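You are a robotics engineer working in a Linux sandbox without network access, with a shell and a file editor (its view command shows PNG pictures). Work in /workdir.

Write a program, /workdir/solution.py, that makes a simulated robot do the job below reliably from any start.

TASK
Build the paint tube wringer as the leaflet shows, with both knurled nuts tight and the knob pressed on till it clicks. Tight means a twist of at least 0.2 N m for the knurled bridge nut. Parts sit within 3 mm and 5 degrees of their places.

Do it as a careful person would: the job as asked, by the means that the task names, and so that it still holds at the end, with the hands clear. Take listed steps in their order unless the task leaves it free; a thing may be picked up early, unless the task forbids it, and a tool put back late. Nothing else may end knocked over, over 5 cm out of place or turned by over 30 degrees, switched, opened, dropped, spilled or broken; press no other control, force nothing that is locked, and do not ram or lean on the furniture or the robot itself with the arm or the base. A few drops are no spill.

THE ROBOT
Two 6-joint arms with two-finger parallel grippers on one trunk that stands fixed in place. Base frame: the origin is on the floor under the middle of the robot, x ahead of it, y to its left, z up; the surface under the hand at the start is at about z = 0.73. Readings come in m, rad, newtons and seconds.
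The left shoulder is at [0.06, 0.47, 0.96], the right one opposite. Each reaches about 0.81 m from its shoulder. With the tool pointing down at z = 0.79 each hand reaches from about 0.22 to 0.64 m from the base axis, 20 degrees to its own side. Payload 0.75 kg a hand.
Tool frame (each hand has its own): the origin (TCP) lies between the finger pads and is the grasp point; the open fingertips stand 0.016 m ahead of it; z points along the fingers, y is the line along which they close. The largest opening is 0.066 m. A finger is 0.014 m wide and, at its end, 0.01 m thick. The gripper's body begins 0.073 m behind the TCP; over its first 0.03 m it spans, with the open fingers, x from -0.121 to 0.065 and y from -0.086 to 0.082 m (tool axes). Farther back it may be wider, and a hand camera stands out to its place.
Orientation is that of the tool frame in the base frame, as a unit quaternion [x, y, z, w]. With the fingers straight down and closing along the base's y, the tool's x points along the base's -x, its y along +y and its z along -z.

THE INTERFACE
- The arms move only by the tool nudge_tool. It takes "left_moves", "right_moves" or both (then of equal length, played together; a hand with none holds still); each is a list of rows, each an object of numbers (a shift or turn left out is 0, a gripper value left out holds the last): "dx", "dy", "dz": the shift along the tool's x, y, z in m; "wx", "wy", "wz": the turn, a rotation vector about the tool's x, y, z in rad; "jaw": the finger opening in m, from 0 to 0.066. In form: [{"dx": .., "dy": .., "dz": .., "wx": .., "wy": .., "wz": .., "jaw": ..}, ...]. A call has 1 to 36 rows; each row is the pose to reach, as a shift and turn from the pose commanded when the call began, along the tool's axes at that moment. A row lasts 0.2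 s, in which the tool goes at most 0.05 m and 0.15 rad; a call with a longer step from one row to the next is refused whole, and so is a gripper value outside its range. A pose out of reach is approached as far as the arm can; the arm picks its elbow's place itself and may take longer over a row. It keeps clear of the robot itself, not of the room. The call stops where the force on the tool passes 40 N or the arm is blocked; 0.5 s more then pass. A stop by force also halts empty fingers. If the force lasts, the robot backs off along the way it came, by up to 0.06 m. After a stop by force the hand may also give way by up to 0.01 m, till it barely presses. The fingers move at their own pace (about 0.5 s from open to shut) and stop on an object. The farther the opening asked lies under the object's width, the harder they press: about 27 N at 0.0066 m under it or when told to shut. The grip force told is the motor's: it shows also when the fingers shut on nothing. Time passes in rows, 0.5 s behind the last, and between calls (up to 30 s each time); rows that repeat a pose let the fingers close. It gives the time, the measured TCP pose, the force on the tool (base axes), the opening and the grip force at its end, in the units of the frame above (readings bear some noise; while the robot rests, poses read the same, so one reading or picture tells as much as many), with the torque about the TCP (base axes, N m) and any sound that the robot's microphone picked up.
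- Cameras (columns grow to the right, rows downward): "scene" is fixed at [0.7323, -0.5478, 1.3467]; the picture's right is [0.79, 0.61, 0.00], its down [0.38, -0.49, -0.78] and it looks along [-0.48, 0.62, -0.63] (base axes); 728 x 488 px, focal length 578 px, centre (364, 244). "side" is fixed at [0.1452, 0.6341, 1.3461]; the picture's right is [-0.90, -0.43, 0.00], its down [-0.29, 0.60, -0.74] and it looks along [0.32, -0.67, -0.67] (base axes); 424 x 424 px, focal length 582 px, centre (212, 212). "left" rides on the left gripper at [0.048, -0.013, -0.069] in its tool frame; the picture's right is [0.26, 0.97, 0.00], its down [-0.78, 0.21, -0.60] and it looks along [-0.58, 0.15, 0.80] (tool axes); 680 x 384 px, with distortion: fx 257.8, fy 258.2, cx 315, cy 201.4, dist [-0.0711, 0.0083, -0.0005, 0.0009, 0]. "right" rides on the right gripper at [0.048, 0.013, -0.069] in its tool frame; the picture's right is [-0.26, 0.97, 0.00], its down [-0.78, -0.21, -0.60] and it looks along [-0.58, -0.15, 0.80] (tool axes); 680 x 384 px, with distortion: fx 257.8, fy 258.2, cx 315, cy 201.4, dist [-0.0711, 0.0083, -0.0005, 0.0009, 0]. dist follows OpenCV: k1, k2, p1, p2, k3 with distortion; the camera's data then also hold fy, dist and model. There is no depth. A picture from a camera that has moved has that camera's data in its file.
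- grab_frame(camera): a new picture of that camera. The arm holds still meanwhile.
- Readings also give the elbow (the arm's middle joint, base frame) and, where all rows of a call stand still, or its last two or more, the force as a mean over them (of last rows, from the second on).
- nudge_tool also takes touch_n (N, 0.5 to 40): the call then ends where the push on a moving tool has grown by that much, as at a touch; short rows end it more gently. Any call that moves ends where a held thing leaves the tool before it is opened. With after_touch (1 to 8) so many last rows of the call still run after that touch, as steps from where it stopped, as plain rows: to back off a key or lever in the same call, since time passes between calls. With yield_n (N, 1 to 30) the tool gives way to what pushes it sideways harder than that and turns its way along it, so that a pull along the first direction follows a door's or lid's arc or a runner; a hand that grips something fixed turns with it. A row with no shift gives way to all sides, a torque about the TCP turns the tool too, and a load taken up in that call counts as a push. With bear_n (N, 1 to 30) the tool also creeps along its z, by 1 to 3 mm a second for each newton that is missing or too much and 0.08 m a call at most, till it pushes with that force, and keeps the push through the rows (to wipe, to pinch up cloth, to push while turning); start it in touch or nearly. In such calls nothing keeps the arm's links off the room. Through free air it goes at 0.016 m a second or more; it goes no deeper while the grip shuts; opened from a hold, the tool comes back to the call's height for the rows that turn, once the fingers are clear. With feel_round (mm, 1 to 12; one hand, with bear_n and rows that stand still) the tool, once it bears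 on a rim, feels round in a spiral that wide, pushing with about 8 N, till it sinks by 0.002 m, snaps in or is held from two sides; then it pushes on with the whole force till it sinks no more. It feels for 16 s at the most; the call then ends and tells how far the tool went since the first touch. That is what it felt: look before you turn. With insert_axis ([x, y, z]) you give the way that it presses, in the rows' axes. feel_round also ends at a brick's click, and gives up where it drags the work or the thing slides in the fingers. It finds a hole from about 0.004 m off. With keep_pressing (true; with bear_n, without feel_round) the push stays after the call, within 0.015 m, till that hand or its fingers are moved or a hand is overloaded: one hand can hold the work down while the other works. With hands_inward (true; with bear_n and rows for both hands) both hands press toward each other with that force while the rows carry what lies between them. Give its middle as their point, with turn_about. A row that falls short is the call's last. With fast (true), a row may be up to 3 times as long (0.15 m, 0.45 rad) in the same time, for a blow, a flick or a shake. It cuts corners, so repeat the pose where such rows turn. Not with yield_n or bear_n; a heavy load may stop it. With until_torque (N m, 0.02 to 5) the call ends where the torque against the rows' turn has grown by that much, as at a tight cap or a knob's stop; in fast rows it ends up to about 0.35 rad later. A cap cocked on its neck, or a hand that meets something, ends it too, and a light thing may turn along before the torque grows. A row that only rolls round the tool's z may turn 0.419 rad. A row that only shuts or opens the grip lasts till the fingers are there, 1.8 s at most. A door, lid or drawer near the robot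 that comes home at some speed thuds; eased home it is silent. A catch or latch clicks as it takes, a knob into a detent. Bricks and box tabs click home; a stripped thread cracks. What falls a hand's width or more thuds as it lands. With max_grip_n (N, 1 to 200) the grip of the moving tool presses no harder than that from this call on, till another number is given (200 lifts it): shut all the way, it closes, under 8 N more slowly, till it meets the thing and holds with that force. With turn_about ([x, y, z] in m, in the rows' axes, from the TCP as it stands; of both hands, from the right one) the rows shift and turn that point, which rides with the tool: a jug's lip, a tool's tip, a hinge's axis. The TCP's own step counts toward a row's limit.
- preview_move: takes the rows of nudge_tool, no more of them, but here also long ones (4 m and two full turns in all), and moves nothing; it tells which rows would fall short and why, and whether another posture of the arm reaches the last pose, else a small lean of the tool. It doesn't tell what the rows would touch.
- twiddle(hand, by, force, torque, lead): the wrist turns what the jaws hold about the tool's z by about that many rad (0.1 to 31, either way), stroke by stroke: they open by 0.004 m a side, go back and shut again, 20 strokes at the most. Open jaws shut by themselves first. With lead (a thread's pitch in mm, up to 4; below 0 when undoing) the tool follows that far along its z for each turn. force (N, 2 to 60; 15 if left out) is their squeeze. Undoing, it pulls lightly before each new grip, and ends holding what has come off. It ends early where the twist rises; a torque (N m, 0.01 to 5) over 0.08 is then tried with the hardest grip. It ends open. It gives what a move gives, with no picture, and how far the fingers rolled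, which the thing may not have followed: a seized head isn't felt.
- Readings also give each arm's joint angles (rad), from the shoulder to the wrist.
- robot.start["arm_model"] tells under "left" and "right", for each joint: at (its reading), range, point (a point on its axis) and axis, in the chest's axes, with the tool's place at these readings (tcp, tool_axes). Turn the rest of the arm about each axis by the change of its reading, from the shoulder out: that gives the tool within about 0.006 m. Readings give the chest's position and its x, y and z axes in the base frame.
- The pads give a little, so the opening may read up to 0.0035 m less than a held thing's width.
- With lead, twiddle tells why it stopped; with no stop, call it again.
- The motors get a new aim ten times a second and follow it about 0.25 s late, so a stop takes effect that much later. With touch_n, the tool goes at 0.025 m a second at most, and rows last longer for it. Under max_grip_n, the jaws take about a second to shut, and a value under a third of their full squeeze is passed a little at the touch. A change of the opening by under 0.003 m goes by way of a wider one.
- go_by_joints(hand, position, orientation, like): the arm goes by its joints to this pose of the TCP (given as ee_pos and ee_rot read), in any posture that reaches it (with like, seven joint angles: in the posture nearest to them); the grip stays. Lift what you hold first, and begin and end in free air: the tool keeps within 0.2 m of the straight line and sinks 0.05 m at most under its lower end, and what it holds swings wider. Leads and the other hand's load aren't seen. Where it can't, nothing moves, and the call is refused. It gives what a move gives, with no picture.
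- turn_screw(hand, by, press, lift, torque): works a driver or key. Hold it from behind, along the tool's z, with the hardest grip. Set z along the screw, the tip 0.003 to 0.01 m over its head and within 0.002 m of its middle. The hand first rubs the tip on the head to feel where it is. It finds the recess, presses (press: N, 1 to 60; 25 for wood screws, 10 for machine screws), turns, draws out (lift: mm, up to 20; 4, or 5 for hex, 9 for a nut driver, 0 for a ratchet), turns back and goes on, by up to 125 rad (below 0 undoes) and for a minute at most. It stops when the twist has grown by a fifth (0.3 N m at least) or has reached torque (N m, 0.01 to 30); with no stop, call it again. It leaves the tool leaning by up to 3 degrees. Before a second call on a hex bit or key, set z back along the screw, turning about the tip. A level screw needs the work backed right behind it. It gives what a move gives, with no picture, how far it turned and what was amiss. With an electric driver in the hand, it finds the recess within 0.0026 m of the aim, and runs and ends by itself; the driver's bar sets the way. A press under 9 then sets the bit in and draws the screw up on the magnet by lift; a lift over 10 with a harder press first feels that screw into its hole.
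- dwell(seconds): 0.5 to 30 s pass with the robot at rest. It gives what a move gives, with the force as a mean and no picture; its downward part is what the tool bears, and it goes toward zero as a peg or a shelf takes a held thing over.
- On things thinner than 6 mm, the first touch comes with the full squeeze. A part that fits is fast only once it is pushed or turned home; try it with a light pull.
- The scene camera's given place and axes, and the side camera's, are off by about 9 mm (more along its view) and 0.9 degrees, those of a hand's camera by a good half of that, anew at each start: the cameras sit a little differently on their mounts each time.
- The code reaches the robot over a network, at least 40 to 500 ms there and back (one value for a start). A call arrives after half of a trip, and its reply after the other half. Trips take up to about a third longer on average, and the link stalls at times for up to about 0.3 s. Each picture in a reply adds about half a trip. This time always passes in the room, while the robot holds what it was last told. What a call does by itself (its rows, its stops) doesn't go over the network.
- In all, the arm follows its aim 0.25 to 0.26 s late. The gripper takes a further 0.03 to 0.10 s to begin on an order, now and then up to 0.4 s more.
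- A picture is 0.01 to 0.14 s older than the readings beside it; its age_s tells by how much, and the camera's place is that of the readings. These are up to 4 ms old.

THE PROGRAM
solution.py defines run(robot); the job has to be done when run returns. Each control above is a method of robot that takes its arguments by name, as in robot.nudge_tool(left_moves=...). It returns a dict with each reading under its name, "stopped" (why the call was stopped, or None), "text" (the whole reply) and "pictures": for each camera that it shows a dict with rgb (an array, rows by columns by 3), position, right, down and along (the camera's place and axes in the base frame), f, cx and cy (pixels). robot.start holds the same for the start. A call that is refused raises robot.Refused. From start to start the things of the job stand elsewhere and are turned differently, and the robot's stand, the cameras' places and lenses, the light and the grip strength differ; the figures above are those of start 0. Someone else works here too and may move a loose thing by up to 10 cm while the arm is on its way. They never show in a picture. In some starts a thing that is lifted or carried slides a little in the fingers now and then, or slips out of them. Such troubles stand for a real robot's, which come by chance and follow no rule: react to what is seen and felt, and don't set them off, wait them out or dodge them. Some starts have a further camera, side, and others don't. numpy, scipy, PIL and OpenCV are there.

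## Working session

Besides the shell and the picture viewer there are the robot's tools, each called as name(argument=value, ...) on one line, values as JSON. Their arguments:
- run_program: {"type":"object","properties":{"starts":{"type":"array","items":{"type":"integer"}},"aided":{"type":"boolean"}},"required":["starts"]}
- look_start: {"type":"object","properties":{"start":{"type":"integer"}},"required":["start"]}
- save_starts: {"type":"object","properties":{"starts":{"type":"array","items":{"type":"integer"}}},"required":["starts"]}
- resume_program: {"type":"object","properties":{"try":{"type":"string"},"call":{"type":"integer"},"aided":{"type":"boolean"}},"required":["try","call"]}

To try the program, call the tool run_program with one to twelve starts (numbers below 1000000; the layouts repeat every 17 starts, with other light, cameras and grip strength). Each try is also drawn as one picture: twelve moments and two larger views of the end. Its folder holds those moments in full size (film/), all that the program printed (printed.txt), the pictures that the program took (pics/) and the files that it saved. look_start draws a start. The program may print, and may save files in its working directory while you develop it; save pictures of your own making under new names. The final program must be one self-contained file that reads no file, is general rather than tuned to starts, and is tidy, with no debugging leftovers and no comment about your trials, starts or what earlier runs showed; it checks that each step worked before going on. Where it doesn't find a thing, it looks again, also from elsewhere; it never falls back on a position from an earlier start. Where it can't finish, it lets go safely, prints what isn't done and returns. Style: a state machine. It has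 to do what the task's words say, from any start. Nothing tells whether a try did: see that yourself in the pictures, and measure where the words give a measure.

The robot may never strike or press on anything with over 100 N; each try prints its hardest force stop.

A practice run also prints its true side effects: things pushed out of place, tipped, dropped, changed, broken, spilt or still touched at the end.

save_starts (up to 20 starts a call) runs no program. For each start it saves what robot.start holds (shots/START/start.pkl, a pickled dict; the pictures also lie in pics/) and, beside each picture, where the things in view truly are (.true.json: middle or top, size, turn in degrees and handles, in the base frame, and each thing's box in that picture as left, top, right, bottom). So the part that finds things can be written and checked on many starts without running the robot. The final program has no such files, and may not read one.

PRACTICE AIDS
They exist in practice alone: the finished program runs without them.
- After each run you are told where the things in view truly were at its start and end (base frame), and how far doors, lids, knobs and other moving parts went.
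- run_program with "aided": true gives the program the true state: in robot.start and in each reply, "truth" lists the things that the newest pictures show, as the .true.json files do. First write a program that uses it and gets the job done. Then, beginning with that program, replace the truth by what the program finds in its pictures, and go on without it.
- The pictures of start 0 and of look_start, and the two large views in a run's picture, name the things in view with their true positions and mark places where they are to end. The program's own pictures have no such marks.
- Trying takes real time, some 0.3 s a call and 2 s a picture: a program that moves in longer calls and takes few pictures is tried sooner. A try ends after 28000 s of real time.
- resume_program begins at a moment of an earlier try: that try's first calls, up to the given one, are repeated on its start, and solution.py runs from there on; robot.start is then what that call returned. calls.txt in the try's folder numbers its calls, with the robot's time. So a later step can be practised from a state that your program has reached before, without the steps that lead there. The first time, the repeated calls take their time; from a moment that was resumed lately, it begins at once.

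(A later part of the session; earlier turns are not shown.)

```bash
cd /workdir; cat src/40_search.py src/50_planning.py
```

```text
# ---------------------------------------------------------------------------------------------- finding parts

FLAT = np.array([4 * MM, 4 * MM, 1e-6, 1e-6, 1e-6, 0.05])
LOOSE = np.array([6 * MM, 6 * MM, 5 * MM, 0.25, 0.25, 0.25])
SEARCH_CELL = 0.003
SEARCH_AREA = np.stack(np.meshgrid(np.arange(-0.2, 0.19, SEARCH_CELL), np.arange(-0.43, 0.4, SEARCH_CELL), [0.008], indexing="ij"), -1)[:, :, 0]


def floor_at(points):
    return np.where((np.abs(np.asarray(points)[..., :2]) < MAT_HALF).all(-1), 0.0, TABLE)


def in_sight(view, points, others):
    seen = view.shows(points)
    for shape, place in others:
        seen[seen] = ~shape.hides(place, view.place[:3, 3], points[seen])
    return seen


def cover(kind, place, views, others):
    """The share of the part's place that has the part's colour."""
    points = carry(place, kind.inside)
    seen = [view.tinted(kind.tint, points)[in_sight(view, points, others)] for view in views]
    seen = np.concatenate(seen)
    return seen.mean() if len(seen) > 3 else 0.0


def best_views(views, spot, others, count):
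    """The views that show this spot best."""
    points = spot + np.r_[ring(0.015, 0.0, 8), [[0, 0, 0.005]]]
    worth = np.array([in_sight(view, points, others).mean() ** 2 / norm(view.place[:3, 3] - spot) for view in views])
    return [views[i] for i in np.argsort(-worth)[:count] if worth[i] > 0]


def colour_map(tint, views, others):
    """Over the table: the share of the views that see this colour there."""
    points = SEARCH_AREA.reshape(-1, 3)
    votes, looks = np.zeros((2, len(points)), np.float32)
    for view in views:
        seen = unit(view.place[:3, 3] - points)[:, 2] > 0.4
        seen[seen] = in_sight(view, points[seen], others)
        votes[seen] += view.tinted(tint, points[seen])
        looks += seen
    return ((votes + 0.1) / (looks + 0.3)).reshape(SEARCH_AREA.shape[:2])


def guesses(kind, views, others, count):
    """For each patch of the part's colour and about its size, the ways the part might lie there."""
    share, matches = colour_map(kind.tint, views, others), []
    half = int(kind.shape.radius / SEARCH_CELL) + 5
    for rot in kind.rests:
        outline = ((kind.shape.bodies[0] - kind.centre) @ rot.T)[:, 1::-1] / SEARCH_CELL + half
        inside = cv2.fillConvexPoly(np.zeros((2 * half + 1,) * 2, np.float32), cv2.convexHull(outline.round().astype(np.int32)), 1)
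        around = grow(inside, 9) - inside
        matches.append(cv2.filter2D(share, -1, inside / inside.sum() - around / around.sum()))
    matches = np.array(matches)
    best = matches.max(0)
    peaks = np.argwhere((best >= cv2.dilate(best, np.ones((11, 11)))) & (best > 0.1))
    for i, j in sorted(peaks, key=lambda peak: -best[tuple(peak)])[:count]:
        near = np.s_[max(i - 3, 0):i + 4, max(j - 3, 0):j + 4]
        spots = [(match[near].max(), SEARCH_AREA[near].reshape(-1, 3)[match[near].argmax()]) for match in matches]
        yield [kind.lying(rot, spot, floor_at(spot)) for rot, (match, spot) in zip(kind.rests, spots) if match > 0.65 * best[i, j]]


def rate(kind, guess, views, others, spread, spans):
    """The fitted pose, and from 0 to 1 how well edges and colour agree with it."""
    place, score = fit(kind.shape, guess, views, spread, others, spans)
    corners = carry(place, kind.shape.corners)
    sunk = max(0.0, (floor_at(corners) - corners[:, 2]).max() - 2 * MM)
    return place, score * np.sqrt(cover(kind, place, views, others)) - 30 * sunk


def identify(kind, starts, views, others):
    """The pose that best explains the pictures, from these first guesses. A plain way of lying is preferred."""
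    views = best_views(views, carry(starts[0], kind.centre), others, 7)
    spread = FLAT * 2 if kind is FRAME_KIND else LOOSE

    def top(found):
        return sorted(found, key=lambda item: -item[1])

    tries = top(rate(kind, start, views[:3], others, spread, (12, 8, 5)) for start in starts)
    place, score = top(rate(kind, place, views, others, spread, (8, 5, 3)) for place, _ in tries[:4])[0]
    if kind.twin is not None:
        place, score = top(rate(kind, place @ flip, views, others, spread, (4, 3)) for flip in (np.eye(4), kind.twin))[0]
    spot = carry(place, kind.centre)
    for upright in kind.uprights(place):
        if angle_between(place[:3, :3] @ upright, EZ) < 0.25:
            rest = kind.lying(swing(place[:3, :3] @ upright, EZ) @ place[:3, :3], spot, floor_at(spot))
            rest, rest_score = rate(kind, rest, views, others, FLAT, (4, 3))
            if rest_score > 0.88 * score:
                return kind.squared(rest), max(score, rest_score)
    return kind.squared(place), score


def search(kind, views, others, count):
    """Up to count poses of parts of this kind with their scores, the surest first."""
    found = []
    for starts in guesses(kind, views, others, count + 3):
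        place, score = identify(kind, starts, views, others)
        if score > 0.25 and all(norm(place[:3, 3] - other[:3, 3]) > 0.015 for other, _ in found):
            found.append((place, score))
        if sum(score > 0.5 for _, score in found) >= count:
            break
    return sorted(found, key=lambda item: -item[1])[:count]


# ---------------------------------------------------------------------------------------------- room to move

def skin(body, step):
    """Points spread over the surface of a convex body."""
    points = []
    for a, b, c in body[ConvexHull(body).simplices]:
        n = int(max(norm(b - a), norm(c - a), norm(c - b)) / step * 1.5) + 1
        points += [a + (b - a) * i / n + (c - a) * j / n for i in range(n + 1) for j in range(n + 1 - i)]
    points = np.concatenate([body, points])
    return np.concatenate([body, points[np.unique((points / step).round(), axis=0, return_index=True)[1]]])


PALM = MM * np.concatenate([skin(body, 9) for body in (
    block((-24, 24), (-86, 86), (-100, -73)), block((22, 66), (-32, 32), (-95, -69)), rod((42, -100), (42, -235), sides=12),
    prism([(-24, -80), (-112, -92), (-122, -100), (-122, -122), (-80, -140), (-24, -140)], (-24, 24)))])
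ONE_FINGER = np.concatenate([skin(finger(0, 1)[k:k + 2].reshape(-1, 3), 4 * MM) for k in range(len(FINGER) - 1)])
RELEASE = 9 * MM
RELAY_COST = 2.0
ARC_STEP = 0.135


def fingers(opening):
    one = ONE_FINGER + [0, opening / 2, 0]
    return np.concatenate([one, one * [1, -1, 1]])


class Terrain:
    """The height of everything around the mat, as a map."""

    CELL, CORNER, SIZE = 0.002, np.array([-0.5, -0.6]), (460, 600)
    LEAFLET_FOOT, LEAFLET_SLOPE, LEAFLET_TOP = 0.18, 2.1, 0.27
    MARGINS = ((6 * MM, 16 * MM, 0.0), (4 * MM, 10 * MM, 0.7), (2 * MM, 4 * MM, 3.0))

    def __init__(self, solids):
        self.cells = self.CORNER + self.CELL * np.moveaxis(np.indices(self.SIZE), 0, -1)
        self.floor = floor_at(self.cells).astype(np.float32)
        leaflet = np.minimum((self.cells[..., 0] - self.LEAFLET_FOOT) * self.LEAFLET_SLOPE, self.LEAFLET_TOP)
        self.things = np.where(leaflet > 0, leaflet, -1).astype(np.float32)
        self.maps = {}
        for shape, place in solids:
            for body, planes in zip(shape.bodies, shape.planes):
                self._add(carry(place, body), planes @ inverse(place))

    def _add(self, corners, planes):
        low, high = self._cell(corners.min(0)), self._cell(corners.max(0)) + 1
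        area = np.s_[low[0]:high[0], low[1]:high[1]]
        slope = np.where(np.abs(planes[:, 2]) < 1e-4, 1e-4, planes[:, 2])
        level = -(self.cells[area] @ planes[:, :2].T + planes[:, 3] - 0.5 * MM) / slope
        top, bottom = level[..., slope > 0].min(-1), level[..., slope < 0].max(-1)
        self.things[area] = np.maximum(self.things[area], np.where(top >= bottom, top, -1))

    def _cell(self, points):
        return np.clip(((points[..., :2] - self.CORNER) / self.CELL).round().astype(int), 0, np.array(self.SIZE) - 1)

    def rise(self, points, margin, grazing=False):
        """How far the points must go up to keep the margin; grazing ones may come close to the floor."""
        if (margin, grazing) not in self.maps:
            disc = cv2.getStructuringElement(cv2.MORPH_ELLIPSE, (2 * round(margin / self.CELL) + 1,) * 2)
            floor = cv2.dilate(self.floor, np.ones((3, 3))) if grazing else cv2.dilate(self.floor, disc) + margin
            self.maps[margin, grazing] = np.maximum(floor, cv2.dilate(self.things, disc) + margin)
        return (self.maps[margin, grazing][tuple(self._cell(points).T)] - points[:, 2]).max()

    def tightness(self, tools, opening):
        """A cost for how closely the hand passes other things at these poses; infinite where it would touch."""
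        tips, palm = (np.concatenate([carry(tool, points) for tool in tools]) for points in (fingers(opening), PALM))
        for tip_margin, palm_margin, cost in self.MARGINS:
            if self.rise(tips, tip_margin, grazing=True) <= 0 and self.rise(palm, palm_margin) <= 0:
                return cost
        return np.inf


def backed(tool, distance):
    return shifted(tool, -distance * tool[:3, 2])


def raised(place, height):
    return shifted(place, height * EZ)


def strain(arm, tool):
    """A cost that grows as the arm nears its full stretch, where it is least exact."""
    return (max(0.0, arm.stretch(tool) - 0.555) / 0.025) ** 2


def awkwardness(arm, tool):
    """Strain, jaws that close aslant, and a twisted wrist."""
    return strain(arm, tool) + 6 * tool[2, 1] ** 2 + 0.05 * norm(arm.joints(tool)[[3, 5]])


class Choice:
    """An arm, a grip, and the tool's pose for them."""

    def __init__(self, cost, arm, grip, tool):
        self.cost, self.arm, self.grip, self.tool = cost, arm, grip, tool
        self.arc = None


def choose(arm, grip, places, terrain, way_in=None):
    """The best of a part's equivalent poses to hold it in. With way_in, the part comes from that side."""
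    best = Choice(np.inf, arm, grip, None)
    tools = [place @ grip.tool for place in places]
    tools = [tool for tool in tools if tool[2, 2] < -0.5 and arm.reaches(tool)]
    for cost, _, tool in sorted((awkwardness(arm, t), i, t) for i, t in enumerate(tools)):
        if cost >= best.cost:
            break
        path = [backed(tool, distance) for distance in (0, 0.008, 0.02, 0.045)]
        opening = grip.opening
        if way_in is not None:
            path += [shifted(tool, way_in * distance) for distance in (0.02, 0.04)]
            opening = grip.width + RELEASE
        cost += terrain.tightness(path, opening)
        if cost < best.cost and all(arm.reaches(step, REACH + 0.008) for step in path):
            best = Choice(cost, arm, grip, tool)
    return best


def choices(arms, kind, grips, place, terrain, way_in=None):
    """Every arm and grip that can hold a part in this pose."""
    found = (choose(arm, grip, [place @ turned for turned in kind.turns], terrain, way_in) for arm in arms for grip in grips)
    return {(choice.arm, choice.grip): choice for choice in found if choice.cost < np.inf}


def turning_choices(arms, seat, terrain):
    """Every arm and grip that can turn a nut on this seat, each with its longest clockwise arc of angles.
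    Where the stud is too far for an upright tool, a leaning one swings round the stud's axis."""
    found = {}
    for arm, grip in ((arm, grip) for arm in arms for grip in NUT_GRIPS if grip.tool[2, 2] < -0.75):
        arcs, roll = [[]], -np.inf
        for angle in -ARC_STEP * np.arange(4 * np.pi / ARC_STEP):
            tool = seat @ pose(rot_z(angle)) @ grip.tool
            fine = arm.reaches(raised(tool, 0.01)) and abs(arm.joints(tool)[5]) < 2.8 and arm.joints(tool)[4] > 0.45
            if not fine or arm.joints(tool)[5] < roll:
                arcs.append([])
            if fine and terrain.tightness([tool], grip.opening) < np.inf:
                arcs[-1].append(angle)
            else:
                arcs.append([])
            roll = arm.joints(tool)[5] if fine else -np.inf
        arc = np.array(max(arcs, key=len))
        if len(arc) > 6:
            tool = seat @ pose(rot_z(arc[0])) @ grip.tool
            found[arm, grip] = Choice(100 / len(arc) - 2.5 - grip.cost / 2, arm, grip, tool)
            found[arm, grip].arc = arc
    return found


def free_spots(kind, place, terrain):
    """Poses on the bare mat where a part may be put down for a while."""
    turns = about_z(45) if kind is BRIDGE_KIND else [np.eye(3)]
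    for x in np.arange(-0.14, 0.141, 0.035):
        for y in np.arange(-0.225, 0.226, 0.0375):
            for rot in turns:
                spot = kind.lying(rot @ kind.rests[kind is BRIDGE_KIND], np.array([x, y]))
                outline = carry(spot, kind.shape.points)
                if (np.abs(outline[:, :2]) < MAT_HALF - 0.008).all() and terrain.rise(outline * [1, 1, 0] + 1e-4, 0.012, True) <= 0:
                    yield spot


def plan(arms, kind, place, puts, terrain):
    """How to bring a part to one of the puts: the cost, the pick, the put, and the spot in between if it has to be laid down first."""
    picks = choices(arms, kind, kind.grips, place, terrain)
    options = [(picks[key].cost + put.cost + put.grip.cost, picks[key], put, None) for key, put in puts.items() if key in picks]
    best = min(options, key=lambda option: option[0], default=(np.inf, None, None, None))
    firsts, lasts = (sorted(found.values(), key=lambda choice: choice.cost + choice.grip.cost) for found in (picks, puts))
    firsts, lasts = ([choice for arm in arms for choice in [c for c in found if c.arm is arm][:8]] for found in (firsts, lasts))
    least = [min([choice.cost + choice.grip.cost for choice in found], default=np.inf) for found in (firsts, lasts)]
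    if sum(least) + RELAY_COST < best[0]:
        for spot in free_spots(kind, place, terrain):
            base = RELAY_COST + 3 * (norm(spot[:2, 3] - place[:2, 3]) + norm(spot[:2, 3] - lasts[0].tool[:2, 3]))
            ends = [spot @ turned for turned in kind.turns]
            onward = np.inf
            for last in lasts:
                if base + least[0] + last.cost + last.grip.cost < min(best[0], base + least[0] + onward):
                    onward = min(onward, last.cost + last.grip.cost + choose(last.arm, last.grip, ends, terrain).cost)
            for first in firsts:
                cost = base + onward + first.cost + first.grip.cost
                if cost < best[0]:
                    put = choose(first.arm, first.grip, ends, terrain, EZ)
                    if cost + put.cost < best[0]:
                        best = (cost + put.cost, first, put, spot)
    return best
```

```bash
cd /workdir; cat src/60_bench.py
```

```text
# ---------------------------------------------------------------------------------------------- handling

TOUR = ((0, 0.06, 0.30, 0, 0, 0), (0, 0.06, 0.26, -50, 0, 0), (0, 0.06, 0.22, -100, 0, 0), (0, 0.06, 0.22, -40, 20, 0),
        (0, 0.06, 0.22, -10, 0, 25), (0, 0.06, 0.22, 20, -15, 0), (0, 0.06, 0.22, 60, 0, 0), (0, 0.06, 0.22, 100, 0, -10),
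        (0, 0.06, 0.22, 40, 10, -20), (0, 0.06, 0.2, 0, 0, 0))
SWEEP = ((-0.07, 0.2, 0.24, 0), (0.08, 0.2, 0.24, -40), (0, 0.25, 0.24, 60), (0.09, 0.03, 0.24, -150), (0.06, 0, 0.24, 20), (-0.1, 0, 0.24, 90))
UNKNOWN = Shape([block((-200, 180), (-430, 400), (0, 92))], step=500)
CLEARANCE = 16 * MM
HOVER = 0.045
AT_REST = np.array([4 * MM, 4 * MM, 0.6 * MM, 0.015, 0.015, 0.06])
IN_FINGERS = np.array([3 * MM, 0.3 * MM, 2.5 * MM, 0.025, 0.1, 0.012])


class Part:
    """A thing of the job: where it is, and who holds it how."""

    def __init__(self, name, kind):
        self.name, self.kind = name, kind
        self.place = None
        self.arm = self.held = self.width = None
        self.fitted = False


class Bench:
    """The two arms and all that is known about the things before them."""

    def __init__(self, robot, parts):
        mat = find_mat([View(picture) for picture in robot.start["pictures"].values()])
        self.arms = self.left, self.right = Arm(robot, "left", mat), Arm(robot, "right", mat)
        self.frame = Part("frame", FRAME_KIND)
        self.parts = parts
        self.parked = set()

    def solids(self, *without):
        things = [part for part in [self.frame, *self.parts] if part.place is not None and part.arm is None and part not in without]
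        return [(ROBOT_SLAB, self.slab), (FIXTURES, np.eye(4))] + [(part.kind.shape, part.place) for part in things]

    @property
    def slab(self):
        base = self.left.model.base
        return pose(rot_z(yaw_of(base)), [*base[:2, 3], -MAT_HEIGHT])

    def terrain(self, *without):
        unsure = any(part.place is None for part in [self.frame, *self.parts])
        return Terrain(self.solids(*without) + [(UNKNOWN, np.eye(4))] * unsure)

    def load_of(self, arm):
        return next((part for part in self.parts if part.arm is arm), None)

    def put_frame(self, place):
        for part in self.parts:
            if part.fitted:
                part.place = place @ inverse(self.frame.place) @ part.place
        self.frame.place = place

    # ------------------------------------------------------------------ going about

    def outline(self, arm):
        load = self.load_of(arm)
        points = [PALM, fingers(arm.opening)]
        return np.concatenate(points + [carry(load.held, load.kind.shape.points)] if load else points)

    def travel(self, arm, goal):
        """Takes the hand to a pose, as high over everything as it must and no higher."""
        terrain, points, stops = self.terrain(), self.outline(arm), [arm.tool, goal]
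        way, smooth = arm.way_through(stops)
        if not smooth:
            stops[1:1] = [arm.pulled_in(pose(swing(end[:3, 2], -EZ) @ end[:3, :3], end[:3, 3])) for end in stops]
            way, _ = arm.way_through(stops)
        height = max(tool[2, 3] + terrain.rise(carry(tool, points), CLEARANCE) for tool in way)
        corners = [arm.pulled_in(raised(stop, max(0.0, height - stop[2, 3]))) for k, stop in enumerate(stops)
                   if height > stop[2, 3] + MM or 0 < k < len(stops) - 1]
        self.parked.discard(arm)
        if not arm.move(*corners, goal, speed=0.022 if self.load_of(arm) else 0.032, wait=2):
            raise Trouble(f"the {arm.side} arm was stopped on its way")

    def park(self, arm):
        if arm not in self.parked:
            self.travel(arm, arm.model.base @ pose(DOWN, [0.33, 0.45 * arm.outward, 1.0]))
            self.parked.add(arm)

    def other(self, arm):
        return self.right if arm is self.left else self.left

    def vantage(self, arm, target, distance, yaw, lean=(0, 0), slide=0.0):
        """A pose from which the camera sees the target: leaning, or sliding toward the shoulder, till it is in reach."""
        out = unit((target - arm.root) * [1, 1, 0])
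        heading = rot_z(np.arctan2(out[1], out[0]))
        terrain, points = self.terrain(), self.outline(arm)
        for k in range(14):
            tilt = np.radians([lean[0] * arm.outward, lean[1] - (0 if slide else 3.5 * k), 0])
            rot = turn(heading @ tilt) @ heading @ rot_z(np.radians(yaw) * arm.outward) @ DOWN
            camera = pose(rot) @ arm.model.mount
            tool = pose(rot, target - out * slide * k - distance * camera[:3, :3] @ unit([0, -0.3, 1]) - camera[:3, 3])
            tool = raised(tool, max(0.0, terrain.rise(carry(tool, points), CLEARANCE) + 0.01))
            if arm.reaches(tool, 0.578):
                return tool
        return None

    def views_from(self, arm, stations, learn=False):
        views = []
        self.park(self.other(arm))
        for station in stations:
            tool = self.vantage(arm, *station)
            if tool is not None:
                self.travel(arm, tool)
                views.append(arm.look(learn))
        return views

    # ------------------------------------------------------------------ looking

    def calibrate(self, arm):
        """Shows the mat to the hand's camera from many postures, and gives the pictures."""
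        stations = [(np.array([x, y * arm.outward, 0]), distance, yaw, lean, 0.02) for x, y, distance, yaw, *lean in TOUR]
        views = self.views_from(arm, stations, learn=True) + self.sweep(arm, learn=True)
        if len(arm.model.sightings) < 8:
            raise Trouble(f"the {arm.side} camera cannot make out the mat's grid")
        return [view for view in views if view.located]

    def sweep(self, arm, learn=False, twist=0):
        stations = [(np.array([x, y * arm.outward, 0]), distance, yaw + twist) for x, y, distance, yaw in SWEEP]
        return self.views_from(arm, stations, learn)

    def recognise(self, parts, views):
        """Searches the pictures for these parts. Gives those that are still missing."""
        for part in parts:
            part.place = None
        for part in parts:
            if part.place is None:
                alike = [other for other in parts if other.kind is part.kind]
                for other, (place, score) in zip(alike, search(part.kind, views, self.solids(), len(alike))):
                    other.place = place
                    LOG("found", other.name, place, score)
        return [part for part in parts if part.place is None]

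    def relocate(self, part, arm):
        """Finds a part that is no longer where it was: first close by, then all over the table."""
        spot = part.place[:3, 3] * [1, 1, 0]
        part.place = None
        views = self.views_from(arm, [(spot, 0.25, yaw) for yaw in (-70, 0, 70)])
        if self.recognise([part], views):
            self.search_everywhere([part], views)

    def search_everywhere(self, parts, views=()):
        views = list(views)
        for twist in (0, 45, -45):
            for arm in self.arms:
                views += self.sweep(arm, twist=twist)
            parts = self.recognise(parts, views[-20:])
            if not parts:
                return
        raise Trouble("cannot find the " + " and the ".join(part.name for part in parts))

    def measure(self, part, view, spread=AT_REST):
        """Corrects a lying part's pose from a close picture. False if it is not there."""
        place, score = rate(part.kind, part.place, [view], self.solids(part), spread, (10, 6, 3))
        LOG("measure", part.name, gap(place, part.place), score)
        if score > 0.25:
            part.place = place
        return score > 0.25

    def measure_frame(self, view, load=None):
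        others = self.solids(self.frame) + ([(load.kind.shape, view.tool @ load.held)] if load else [])
        place, score = fit(FRAME, self.frame.place, [view], FLAT, others, (10, 6, 3))
        LOG("frame", gap(place, self.frame.place), score)
        if score > 0.42:
            self.put_frame(place)
        return score > 0.42

    def measure_load(self, part, view):
        """Corrects how the part sits between the fingers."""
        arm = part.arm
        if not part.width - 4.5 * MM < arm.opening < part.width + 3.5 * MM:
            raise Trouble(f"the {part.name} left the fingers")
        guess = view.tool @ part.held
        place, score = fit(part.kind.shape, guess, [view], spread_about(view.tool, IN_FINGERS, guess[:3, 3]), (), (12, 6, 3))
        LOG("load", part.name, gap(inverse(view.tool) @ place, part.held), score, arm.opening)
        part.held, part.place = inverse(view.tool) @ place, place

    # ------------------------------------------------------------------ taking and leaving

    def pick(self, part, choice):
        """Takes a part up. False if it was not where it had been seen."""
        arm, grip = choice.arm, choice.grip
        part.place = choice.tool @ inverse(grip.tool)
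        self.park(self.other(arm))
        arm.set_jaws(grip.opening)
        self.travel(arm, backed(choice.tool, HOVER))
        if not self.measure(part, arm.look()) or norm((part.place @ grip.tool - choice.tool)[:3, 3]) > 5 * MM:
            self.relocate(part, arm)
            return False
        tool = part.place @ grip.tool
        for distance in (0.02, 0.007, 0.0):
            arm.move(backed(tool, distance), speed=0.008)
        arm.settle(tool, within=1.2 * MM, along=1.2 * MM, tries=3)
        LOG("at grip", part.name, gap(arm.tool, tool), arm.force)
        if norm(gap(arm.tool, tool)[:3]) > 4 * MM:
            raise Trouble(f"the fingers did not get round the {part.name}")
        held = inverse(arm.tool) @ part.place
        arm.set_jaws(0)
        part.arm, part.width, part.fitted = arm, grip.width, False
        part.held = shifted(held, -EY * (carry(held, part.kind.centre)[1]))
        arm.move(arm.pulled_in(raised(tool, 0.025)), speed=0.01)
        self.measure_load(part, arm.look())
        return True

    def let_go(self, part):
        arm = part.arm
        part.place = arm.tool @ part.held
        arm.set_jaws(min(OPEN, part.width + RELEASE))
        part.arm = None
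        tool = arm.tool
        arm.move(backed(tool, 0.012), backed(tool, HOVER), speed=0.01)

    def lay_down(self, part, choice):
        arm = part.arm
        spot = choice.tool @ inverse(choice.grip.tool)
        self.travel(arm, arm.pulled_in(raised(spot, 0.025) @ inverse(part.held)))
        self.measure_load(part, arm.look())
        for height in (0.012, 0.004, 0.0):
            arm.move(raised(spot, height) @ inverse(part.held), speed=0.006, free=height > 0)
        LOG("laid", gap(arm.tool @ part.held, spot), arm.force)
        self.let_go(part)
        part.place = shifted(spot, (part.place - spot)[:3, 3] * [1, 1, 0])

    def fetch(self, part, puts):
        """Gets the part into a hand that can fit it, and gives that hand's choice among the puts."""
        for _ in range(6):
            cost, pick, put, spot = plan(self.arms, part.kind, part.place, puts, self.terrain(part))
            LOG("plan", part.name, cost, pick and pick.arm.side, pick and pick.tool, put and put.tool, spot)
            if pick is None:
                raise Trouble(f"no hand can bring the {part.name} to its place")
            if self.pick(part, pick):
                if spot is None:
                    return put
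                self.lay_down(part, put)
        raise Trouble(f"could not get hold of the {part.name}")
```

```bash
cd /workdir; cat src/70_job.py; cat dev/pl.py dev/harness.py dev/tr.py; cat solution.py | head -40
```

```text
# ---------------------------------------------------------------------------------------------- the job

STEEL_SEAT = pose(ALONG_SHAFT, np.array([SLOT_X, 0, 38]) * MM)
BRASS_SEAT = pose(ALONG_SHAFT, np.array([SLOT_X, 0, 59.5]) * MM)
BRIDGE_SEAT = pose(None, np.array([STUD_X - 10, 0, CHEEK_TOP]) * MM)
NUT_SEATS = [pose(None, np.array([STUD_X, y, CHEEK_TOP + BRIDGE_THICK]) * MM) for y in (STUD_Y, -STUD_Y)]
KNOB_SEAT = pose(ALONG_SHAFT, np.array([SLOT_X, -53.5, 38]) * MM)
THREAD_START, THREAD_PITCH = 6.5 * MM, 1 * MM
SEATED = np.array([2 * MM, 2 * MM, 2 * MM, 0.04, 0.04, 0.04])
ON_STUD = np.array([0.3 * MM, 0.3 * MM, 3 * MM, 0.005, 0.005, 1e-4])
NUDGES = np.array([[0, 0], [0, 0], [0.8, 0], [-0.8, 0], [0, 0.8], [0, -0.8]]) * MM
TIGHT, AIM_TORQUE, ROLL_FRICTION = 0.22, 0.3, 0.07


class Job:
    """The assembly as a state machine: each state is a method that gives the next state."""

    def __init__(self, robot):
        self.steel, self.brass = Part("steel roller", STEEL_KIND), Part("brass roller", BRASS_KIND)
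        self.bridge, self.knob = Part("bridge", BRIDGE_KIND), Part("knob", KNOB_KIND)
        self.nuts = [Part("nut", NUT_KIND), Part("nut", NUT_KIND)]
        self.bench = Bench(robot, [self.steel, self.brass, self.bridge, *self.nuts, self.knob])
        self.tight = [False, False]
        self.troubles = 0

    # ------------------------------------------------------------------ states

    def start(self):
        bench = self.bench
        for arm in bench.arms:
            arm.reset_command()
        views = bench.calibrate(bench.right) + bench.calibrate(bench.left)
        missing = bench.recognise([bench.frame, *bench.parts], views)
        if missing:
            bench.search_everywhere(missing, views)
        return self.fit_steel

    def fit_steel(self):
        self.lower_in(self.steel, STEEL_SEAT, 47 * MM)
        return self.fit_brass

    def fit_brass(self):
        self.lower_in(self.brass, BRASS_SEAT, 26 * MM)
        return self.fit_bridge

    def fit_bridge(self):
        self.lower_in(self.bridge, BRIDGE_SEAT, (STUD_TOP - CHEEK_TOP) * MM)
        return self.fit_left_nut

    def fit_left_nut(self):
        self.nuts.sort(key=lambda nut: -nut.place[1, 3])
        self.screw_on(0)
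        return self.fit_right_nut

    def fit_right_nut(self):
        self.screw_on(1)
        return self.fit_knob

    def fit_knob(self):
        bench, knob = self.bench, self.knob
        way_in = -bench.frame.place[:3, 1]
        goal = shifted(self.at(KNOB_SEAT), way_in * 3 * MM)
        seat = self.take(knob, choices(bench.arms, KNOB_KIND, KNOB_GRIPS, goal, bench.terrain(knob), way_in), KNOB_SEAT)
        arm = knob.arm
        arm.sounds.clear()
        self.thread(knob, seat, -EY, 14.5 * MM, 3 * MM)
        for distance in np.arange(0.5, -9, -1.5) * MM:
            if any("snap" in sound or "click" in sound for sound in arm.sounds):
                break
            self.push(knob, seat, -EY, distance)
        else:
            raise Trouble("the knob did not click")
        self.leave(knob, seat)
        return self.finish

    def finish(self):
        for arm in self.bench.arms:
            self.bench.park(arm)
        print("The wringer is built.")

    # ------------------------------------------------------------------ putting parts in

    def at(self, seat):
        return self.bench.frame.place @ seat

    def take(self, part, puts, seat):
        """Fetches the part, and gives its seat turned as suits the hand."""
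        frame = self.bench.frame.place
        put = self.bench.fetch(part, puts)
        return pose((inverse(frame) @ put.tool @ inverse(put.grip.tool))[:3, :3], seat[:3, 3])

    def tool_for(self, part, seat, offset):
        return self.at(shifted(seat, offset)) @ inverse(part.held)

    def offset(self, part, seat):
        """Where the held part is from its seat, in the frame's axes."""
        return (inverse(self.bench.frame.place) @ part.arm.tool @ part.held)[:3, 3] - seat[:3, 3]

    def check_both(self, part):
        view = part.arm.look()
        self.bench.measure_load(part, view)
        if not self.bench.measure_frame(view, part):
            raise Trouble("the frame is not where it was")

    def push(self, part, seat, way_in, distance, aside=0.0):
        """Moves the held part to this distance from its seat, and gives how far it stays behind."""
        if not part.arm.move(self.tool_for(part, seat, way_in * distance + aside), speed=0.004, free=False):
            raise Trouble(f"the hand was stopped while fitting the {part.name}")
        LOG("push", distance * 1e3, self.offset(part, seat) * 1e3, part.arm.force)
        return self.offset(part, seat) @ way_in - distance

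    def thread(self, part, seat, way_in, entry, end):
        """Lines the held part up before its entry and slides it in as far as end; tries anew where it catches."""
        arm = part.arm
        across = np.array([EX, np.cross(way_in, EX)])
        self.bench.travel(arm, arm.pulled_in(self.tool_for(part, seat, way_in * (entry + 0.02))))
        for nudge in NUDGES @ across:
            arm.move(self.tool_for(part, seat, way_in * (entry + 0.01)), speed=0.006)
            self.check_both(part)
            arm.move(self.tool_for(part, seat, way_in * (entry + 0.006) + nudge), speed=0.006)
            arm.settle(self.tool_for(part, seat, way_in * (entry + 0.003) + nudge), part.held[:3, 3], self.at(pose())[:3, :3] @ way_in)
            LOG("settled", self.offset(part, seat) * 1e3)
            steps = np.linspace(entry - 2 * MM, end, int((entry - end) / (5 * MM)) + 2)
            if all(self.push(part, seat, way_in, distance, nudge) < 3.2 * MM for distance in steps):
                self.check_both(part)
                tilt = angle_between(part.place[:3, 2], self.at(seat)[:3, 2])
                LOG("threaded", self.offset(part, seat) * 1e3, np.degrees(tilt))
                if self.offset(part, seat) @ way_in < max(end, 0) + 2.5 * MM and tilt < 0.09:
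                    return
        raise Trouble(f"the {part.name} does not go into its place")

    def leave(self, part, seat):
        """Lets go, and sees that the part sits in its place."""
        bench, arm = self.bench, part.arm
        bench.let_go(part)
        part.place, part.fitted = self.at(seat), True
        view = arm.look()
        there = bench.measure_frame(view) and bench.measure(part, view, SEATED)
        miss = gap(part.place, self.at(seat))
        if not there or norm(miss[:3]) > 2.8 * MM or angle_between(part.place[:3, 2], self.at(seat)[:3, 2]) > 0.07:
            part.fitted = False
            raise Trouble(f"the {part.name} does not sit in its place")
        part.place = self.at(seat)

    def lower_in(self, part, seat, entry):
        bench = self.bench
        grips = [grip for grip in part.kind.grips if not grip.rough]
        seat = self.take(part, choices(bench.arms, part.kind, grips, self.at(seat), bench.terrain(part), EZ), seat)
        self.thread(part, seat, EZ, entry, -1 * MM)
        self.leave(part, seat)

    # ------------------------------------------------------------------ nuts

    def screw_on(self, side):
        bench, nut, seat = self.bench, self.nuts[side], NUT_SEATS[side]
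        put = bench.fetch(nut, turning_choices(bench.arms, self.at(seat), bench.terrain(nut)))
        arm, arc = put.arm, put.arc
        LOG("arc", len(arc), np.degrees(np.arccos(-put.grip.tool[2, 2])))
        start = raised(seat, THREAD_START) @ pose(rot_z(arc[0]))
        self.thread(nut, start, EZ, (STUD_TOP - CHEEK_TOP - BRIDGE_THICK) * MM - THREAD_START, -1.5 * MM)
        height, unseen = THREAD_START, 0.0
        for _ in range(int(14 * 2 * np.pi / np.ptp(arc)) + 2):
            turned, resisted = self.stroke(arm, seat, arc, np.ptp(arc), until_torque=0.14)
            height, unseen = height - THREAD_PITCH * turned / (2 * np.pi), unseen + turned
            if resisted or unseen > 9 or height < -0.3 * MM:
                height, unseen = self.nut_height(nut, seat, height, arm), 0.0
            nut.arm, nut.fitted, nut.place = None, True, self.at(raised(seat, max(height, 0)))
            self.grip_again(put, seat, height)
            if resisted and height < 0.9 * MM and self.tighten(put, seat) >= TIGHT:
                self.tight[side] = True
                break
        nut.width, nut.held = put.grip.width, inverse(arm.tool) @ self.at(seat)
        nut.arm = arm
        self.leave(nut, seat)
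        if not self.tight[side]:
            raise Trouble("a nut does not get tight")

    def stroke(self, arm, seat, arc, angle, **options):
        """Turns the held nut clockwise about its stud. Gives the angle done, and whether the turn met resistance."""
        start, axis = arm.tool, self.at(seat)
        angles = np.linspace(0, angle, int(angle / ARC_STEP - 1e-6) + 2)
        done = arm.swing_round([axis @ pose(rot_z(-a), [0, 0, -a * THREAD_PITCH / (2 * np.pi)]) @ inverse(axis) @ start for a in angles], **options)
        turned = -yaw_of(arm.tool @ inverse(start))
        LOG("stroke", done, (turned + 0.3) % (2 * np.pi) - 0.3, arm.opening, arm.force, -arm.torque @ arm.tool[:3, 2])
        return (turned + 0.3) % (2 * np.pi) - 0.3, not done

    def nut_height(self, nut, seat, guess, arm):
        view = arm.look()
        nut.arm, nut.fitted, nut.place = None, True, self.at(raised(seat, max(guess, 0)))
        if not (self.bench.measure_frame(view) and self.bench.measure(nut, view, ON_STUD)):
            nut.fitted = False
            raise Trouble("a nut is not on its stud")
        return nut.place[2, 3] - seat[2, 3]

    def grip_again(self, put, seat, height):
        """Opens, swings back to the start of the arc and takes hold of the nut anew."""
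        arm, arc = put.arm, put.arc
        arm.set_jaws(put.grip.opening)
        level = raised(self.at(seat), max(0.0, height - 2 * MM))
        here = arc[0] - (arc[0] + 0.3 - yaw_of(inverse(level) @ arm.tool @ inverse(put.grip.tool))) % (2 * np.pi) + 0.3
        tools = [level @ pose(rot_z(a)) @ put.grip.tool for a in np.linspace(here, arc[0], int(abs(arc[0] - here) / ARC_STEP) + 2)]
        arm.swing_round([arm.tool] + tools)
        point = inverse(put.grip.tool)[:3, 3]
        LOG("back", (carry(arm.tool, point) - carry(tools[-1], point)) * 1e3)
        if not arm.settle(tools[-1], point, within=1.3 * MM, along=1.5 * MM) and norm(gap(arm.tool, tools[-1])[:3]) > 3.5 * MM:
            raise Trouble("the hand cannot get round the nut")
        arm.set_jaws(0)
        if abs(arm.opening - put.grip.width) > 3.5 * MM:
            raise Trouble("a nut is not on its stud")

    def tighten(self, put, seat):
        """Turns on in small steps till the twist is high or the fingers slip. Gives the highest twist felt."""
        arm, twists = put.arm, []
        for _ in range(min(16, int(np.ptp(put.arc) / 0.07))):
            self.stroke(arm, seat, put.arc, 0.07, wait=2)
            axis = arm.tool[:3, 2]
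            twists.append((-arm.torque @ axis - ROLL_FRICTION) / -axis[2])
            if len(twists) > 1 and min(twists[-2:]) > AIM_TORQUE - 0.03:
                break
        LOG("twists", np.array(twists))
        return np.sort(twists)[-2:].mean()


def run(robot):
    job = Job(robot)
    state = job.start
    while state:
        state = state()
from data import *
import time
SEATS={'steel':pose(ALONG_SHAFT,[.02,0,.038]),'brass':pose(ALONG_SHAFT,[.02,0,.059]),'bridge':pose(None,[.027,0,.074]),'nutL':pose(None,[.037,.04,.0893]),'nutR':pose(None,[.037,-.04,.0893]),'knob':pose(ALONG_SHAFT,[.02,-.048,.038])}
def world(s):
    T=true_things(s); m=np.array([t for t in layouts.things(s%17) if 'mat' in t['name']][0]['centre']); m[2]=.738
    L,R=H.load('/workdir/runs/019_start22/state_63.pkl')
    for a in (L,R): a.model.base_guess=pose(None,-m); a.model._set(np.zeros(18)); a.touch_up=np.eye(4)
    P={}
    for n,c,t in T:
        tilt=np.radians(t['tilt']); tr=turn([tilt,0,0])
        if n=='black bridge': r=rot_z(np.radians(t['yaw']+90))@rot_y(tilt); P['bridge']=(BRIDGE_KIND,pose(r,c-r@[0,0,.0005]))
        if n=='cream knob': P['knob']=(KNOB_KIND,KNOB_KIND.squared(pose(tr,c-tr@[0,0,.011]+[0,0,.001*(tilt>0)])))
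        if 'nut' in n: P['nut1' if 'nut1' not in P else 'nut2']=(NUT_KIND,NUT_KIND.squared(pose(tr,c-tr@[0,0,.007])))
    P['steel']=(STEEL_KIND,pose(ALONG_SHAFT,[-.06,.175,.0145])); P['brass']=(BRASS_KIND,pose(ALONG_SHAFT,[.04,.175,.0145]))
    return L,R,P,[(ROBOT_SLAB,pose(None,-m)),(FIXTURES,np.eye(4))],m
if __name__=='__main__':
  for s in range(17):
    L,R,P,fixed,m=world(s); F=np.eye(4); o=f'{s:2d}'; t0=time.time()
    ks=sorted(['nut1','nut2'],key=lambda k:-P[k][1][1,3])
    for name,seat in (('steel','steel'),('brass','brass'),('bridge','bridge'),(ks[0],'nutL'),(ks[1],'nutR'),('knob','knob')):
        kind,place=P[name]; T=Terrain(fixed+[(FRAME,F)]+[(k.shape,p) for n,(k,p) in P.items() if n!=name])
        S={'steel':STEEL_SEAT,'brass':BRASS_SEAT,'bridge':BRIDGE_SEAT,'nutL':NUT_SEATS[0],'nutR':NUT_SEATS[1],'knob':shifted(KNOB_SEAT,[0,-.003,0])}[seat]; SEATS[seat]=S
        puts=turning_choices([L,R],S,T) if kind is NUT_KIND else choices([L,R],kind,[g for g in kind.grips if not g.rough],S,T,-EY if name=='knob' else EZ)
        c,pk,put,spot=plan([L,R],kind,place,puts,T)
        lean=lambda t:np.degrees(angle_between(t[:3,2],-EZ))
        o+=f' |{seat[:4]} {c:4.1f} '+(f'a{max([len(p.arc) for p in puts.values()],default=0)} ' if kind is NUT_KIND else '')+('' if pk is None else f'{pk.arm.side[0]}{lean(pk.tool):.0f}>{lean(put.tool):.0f}'+('' if spot is None else f' via{spot[0,3]*1e3:.0f},{spot[1,3]*1e3:.0f}'))
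        P[name]=(kind,F@SEATS[seat])
    print(o,f'{time.time()-t0:.0f}s')
"""dev only: logs views, counts calls, pickles state"""
import pickle, sys, os, time, copy, numpy as np
np.set_printoptions(precision=1,suppress=True,linewidth=190)
import main
class Proxy:
    def __init__(s,robot): s._r=robot; s.start=robot.start; s.Refused=robot.Refused; s.n=0; s.truth=robot.start.get('truth'); s.f=open('replies.txt','a'); s.clock=0
    def __getattr__(s,k):
        if k.startswith('__'): raise AttributeError(k)
        def f(**kw):
            r=getattr(s._r,k)(**kw)
            s.n+=1
            if r.get('truth'): s.truth=r['truth']
            s.clock=r.get('clock',s.clock)
            sides=[x for x in('left','right') if x+'_moves' in kw or kw.get('hand')==x] or ['left','right']
            t=[l for l in r['text'].splitlines() if not l.startswith(('chest','left_elbow','right_elbow','truth','left_ee_rot','right_ee_rot')+tuple(x+'_' for x in('left','right') if x not in sides))]
            print(s.n,k,{a:(b if not a.endswith('moves') else len(b)) for a,b in kw.items()},' | '.join(t),file=s.f,flush=True)
            odd=[l for l in t if not l.startswith(('left_','right_','clock','taken','left joints','right joints'))]
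            if odd: main.LOG('!!',*odd)
            return r
        return f
def consts():
    d={}
    for k,v in vars(main).items():
        if isinstance(v,(main.Shape,main.Kind)): d[id(v)]=k
    return d
class P(pickle.Pickler):
    def persistent_id(s,o): return 'robot' if isinstance(o,Proxy) else s.c.get(id(o))
def dump(o,name):
    with open(name,'wb') as f: p=P(f); p.c=consts(); p.dump(o)
def load(name,robot=None):
    class U(pickle.Unpickler):
        def persistent_load(s,i): return robot if i=='robot' else getattr(main,i)
    with open(name,'rb') as f: return U(f).load()
def log_views(main):
    look=main.Arm.look
    def f(self,*a,**k):
        v=look(self,*a,**k); v.side=self.side; v.call=self.robot.n; v.opening=self.opening; v.truth=self.robot.truth; v.mount=self.model.mount
        w=copy.copy(v); w.__dict__.pop('soft',None); w.fingers=None
        os.makedirs('views',exist_ok=True); dump(w,f'views/{v.call:04d}.pkl')
        if not v.located: main.LOG('(unlocated)')
        return v
    main.Arm.look=f
def views(run):
    import glob
    return [load(f) for f in sorted(glob.glob(f'/workdir/runs/{run}/views/*.pkl'))]
def fmt(x):
    if isinstance(x,np.ndarray):
        if x.shape==(4,4):
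            return f'<{x[0,3]*1e3:.1f},{x[1,3]*1e3:.1f},{x[2,3]*1e3:.1f} y{np.degrees(main.yaw_of(x)):.0f} t{np.degrees(np.arccos(min(1,abs(x[2,2])))):.0f}>'
        if x.shape==(6,): return '['+' '.join(f'{v*1e3:.1f}' for v in x[:3])+'|'+' '.join(f'{v:.1f}' for v in np.degrees(x[3:]))+']'
        return '['+' '.join(f'{v:.3g}' for v in x.ravel())+']'
    if isinstance(x,(float,np.floating)): return f'{x:.3g}'
    return str(x)
def wrap(robot,n=0,echo=False):
    robot=Proxy(robot); robot.n=n; log_views(main); f=open('log.txt','a')
    def LOG(*a):
        line=f'{robot.n} '+' '.join(map(fmt,a)); print(line,file=f,flush=True)
        if echo: print(line)
    main.LOG=LOG
    return robot
def save(robot,o,tag=''): dump(o,f'state_{robot.n}.pkl'); main.LOG('== state',robot.n,tag,f't={robot.clock}')
def resume(robot,run,n,echo=False):
    robot=wrap(robot,n,echo); return robot,load(f'/workdir/runs/{run}/state_{n}.pkl',robot)
import numpy as np, main
def tell(robot,*names,cam='scene'):
    robot.grab_frame(camera=cam); m=[t for t in robot.truth if 'mat' in t['name']]; m=np.array(m[0]['centre']) if m else np.zeros(3); m[2]=.738
    main.LOG('   T',' ; '.join(f"{t['name'].split()[-1]} {((np.array(t['centre'])-m)*1e3).round().astype(int)} y{t['yaw']:.0f} t{t['tilt']}" for t in robot.truth if any(n in t['name'] for n in names)))
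import sys; sys.path.insert(0,'/workdir/dev')
from main import *
import main,harness as H
from tr import tell
def run(robot):
    robot,(b,seat)=H.resume(robot,'025_start5',281); LOG=main.LOG; L,R=b.arms; part=b.parts[5]; arm=R
    at=lambda d:shifted(b.frame.place@seat,EY*d)@inverse(part.held)
    err=lambda:gap(arm.tool@part.held,b.frame.place@seat)[:3]*1e3
    L.move(backed(L.tool,0.05)); b.park(L)
    for d in [0.002,0.007,0.011]+list(np.arange(0.012,0.03,0.0007)):
        arm.move(at(d),speed=0.004,free=False,wait=3); LOG('push',d*1e3,err(),arm.force)
        if 'snap' in arm.reply['text']: break
    v=arm.look(); b.measure_load(part,v); b.measure_frame(v,part); tell(robot,'knob','frame','drive')
    for d in (0.012,0.009,0.006,0.003): arm.move(at(d),speed=0.004,free=False,wait=3); LOG('pull',d*1e3,err(),arm.force)
    arm.move(at(0.013),speed=0.004,free=False)
    b.let_go(part); part.fitted=True; part.place=b.frame.place@pose(ALONG_SHAFT,[.02,-.0535,.038]); v=arm.look(); b.measure_frame(v); b.measure(part,v); tell(robot,'knob','frame','drive'); b.park(arm)
    H.save(robot,b)
    # drag by the ramp
    arm=L; rot=DOWN@rot_y(-0.15)
    g=Grip(rot,(-35,0,17),15.3,50.6,60,0); G=b.frame.place@g.tool; LOG('tight',b.terrain().tightness([G,backed(G,.02)],.06),arm.reaches(G))
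    arm.set_jaws(0.06); b.travel(arm,backed(G,0.045)); b.measure_frame(arm.look()); G=b.frame.place@g.tool
    for d in (0.02,0.007,0): arm.move(backed(G,d),speed=0.008)
    arm.settle(G,1.2*MM,up=0.8*MM,tries=3); LOG('at',gap(arm.tool,G),arm.force); arm.set_jaws(0); LOG('open',arm.opening); arm.look()
    for s in ([-.01,0,0],[-.02,0,0],[-.03,0.01,0],[-.03,0.03,0],[0,0,0.002]):
        arm.move(shifted(G,s),speed=0.005,free=False); LOG('drag',gap(arm.tool,shifted(G,s)),arm.force,arm.opening); tell(robot,'frame'); LOG([t['centre'] for t in robot.truth if 'mat' in t['name']])
    arm.set_jaws(0.06); arm.move(backed(arm.tool,0.05)); b.measure_frame(arm.look()); tell(robot,'frame')
```

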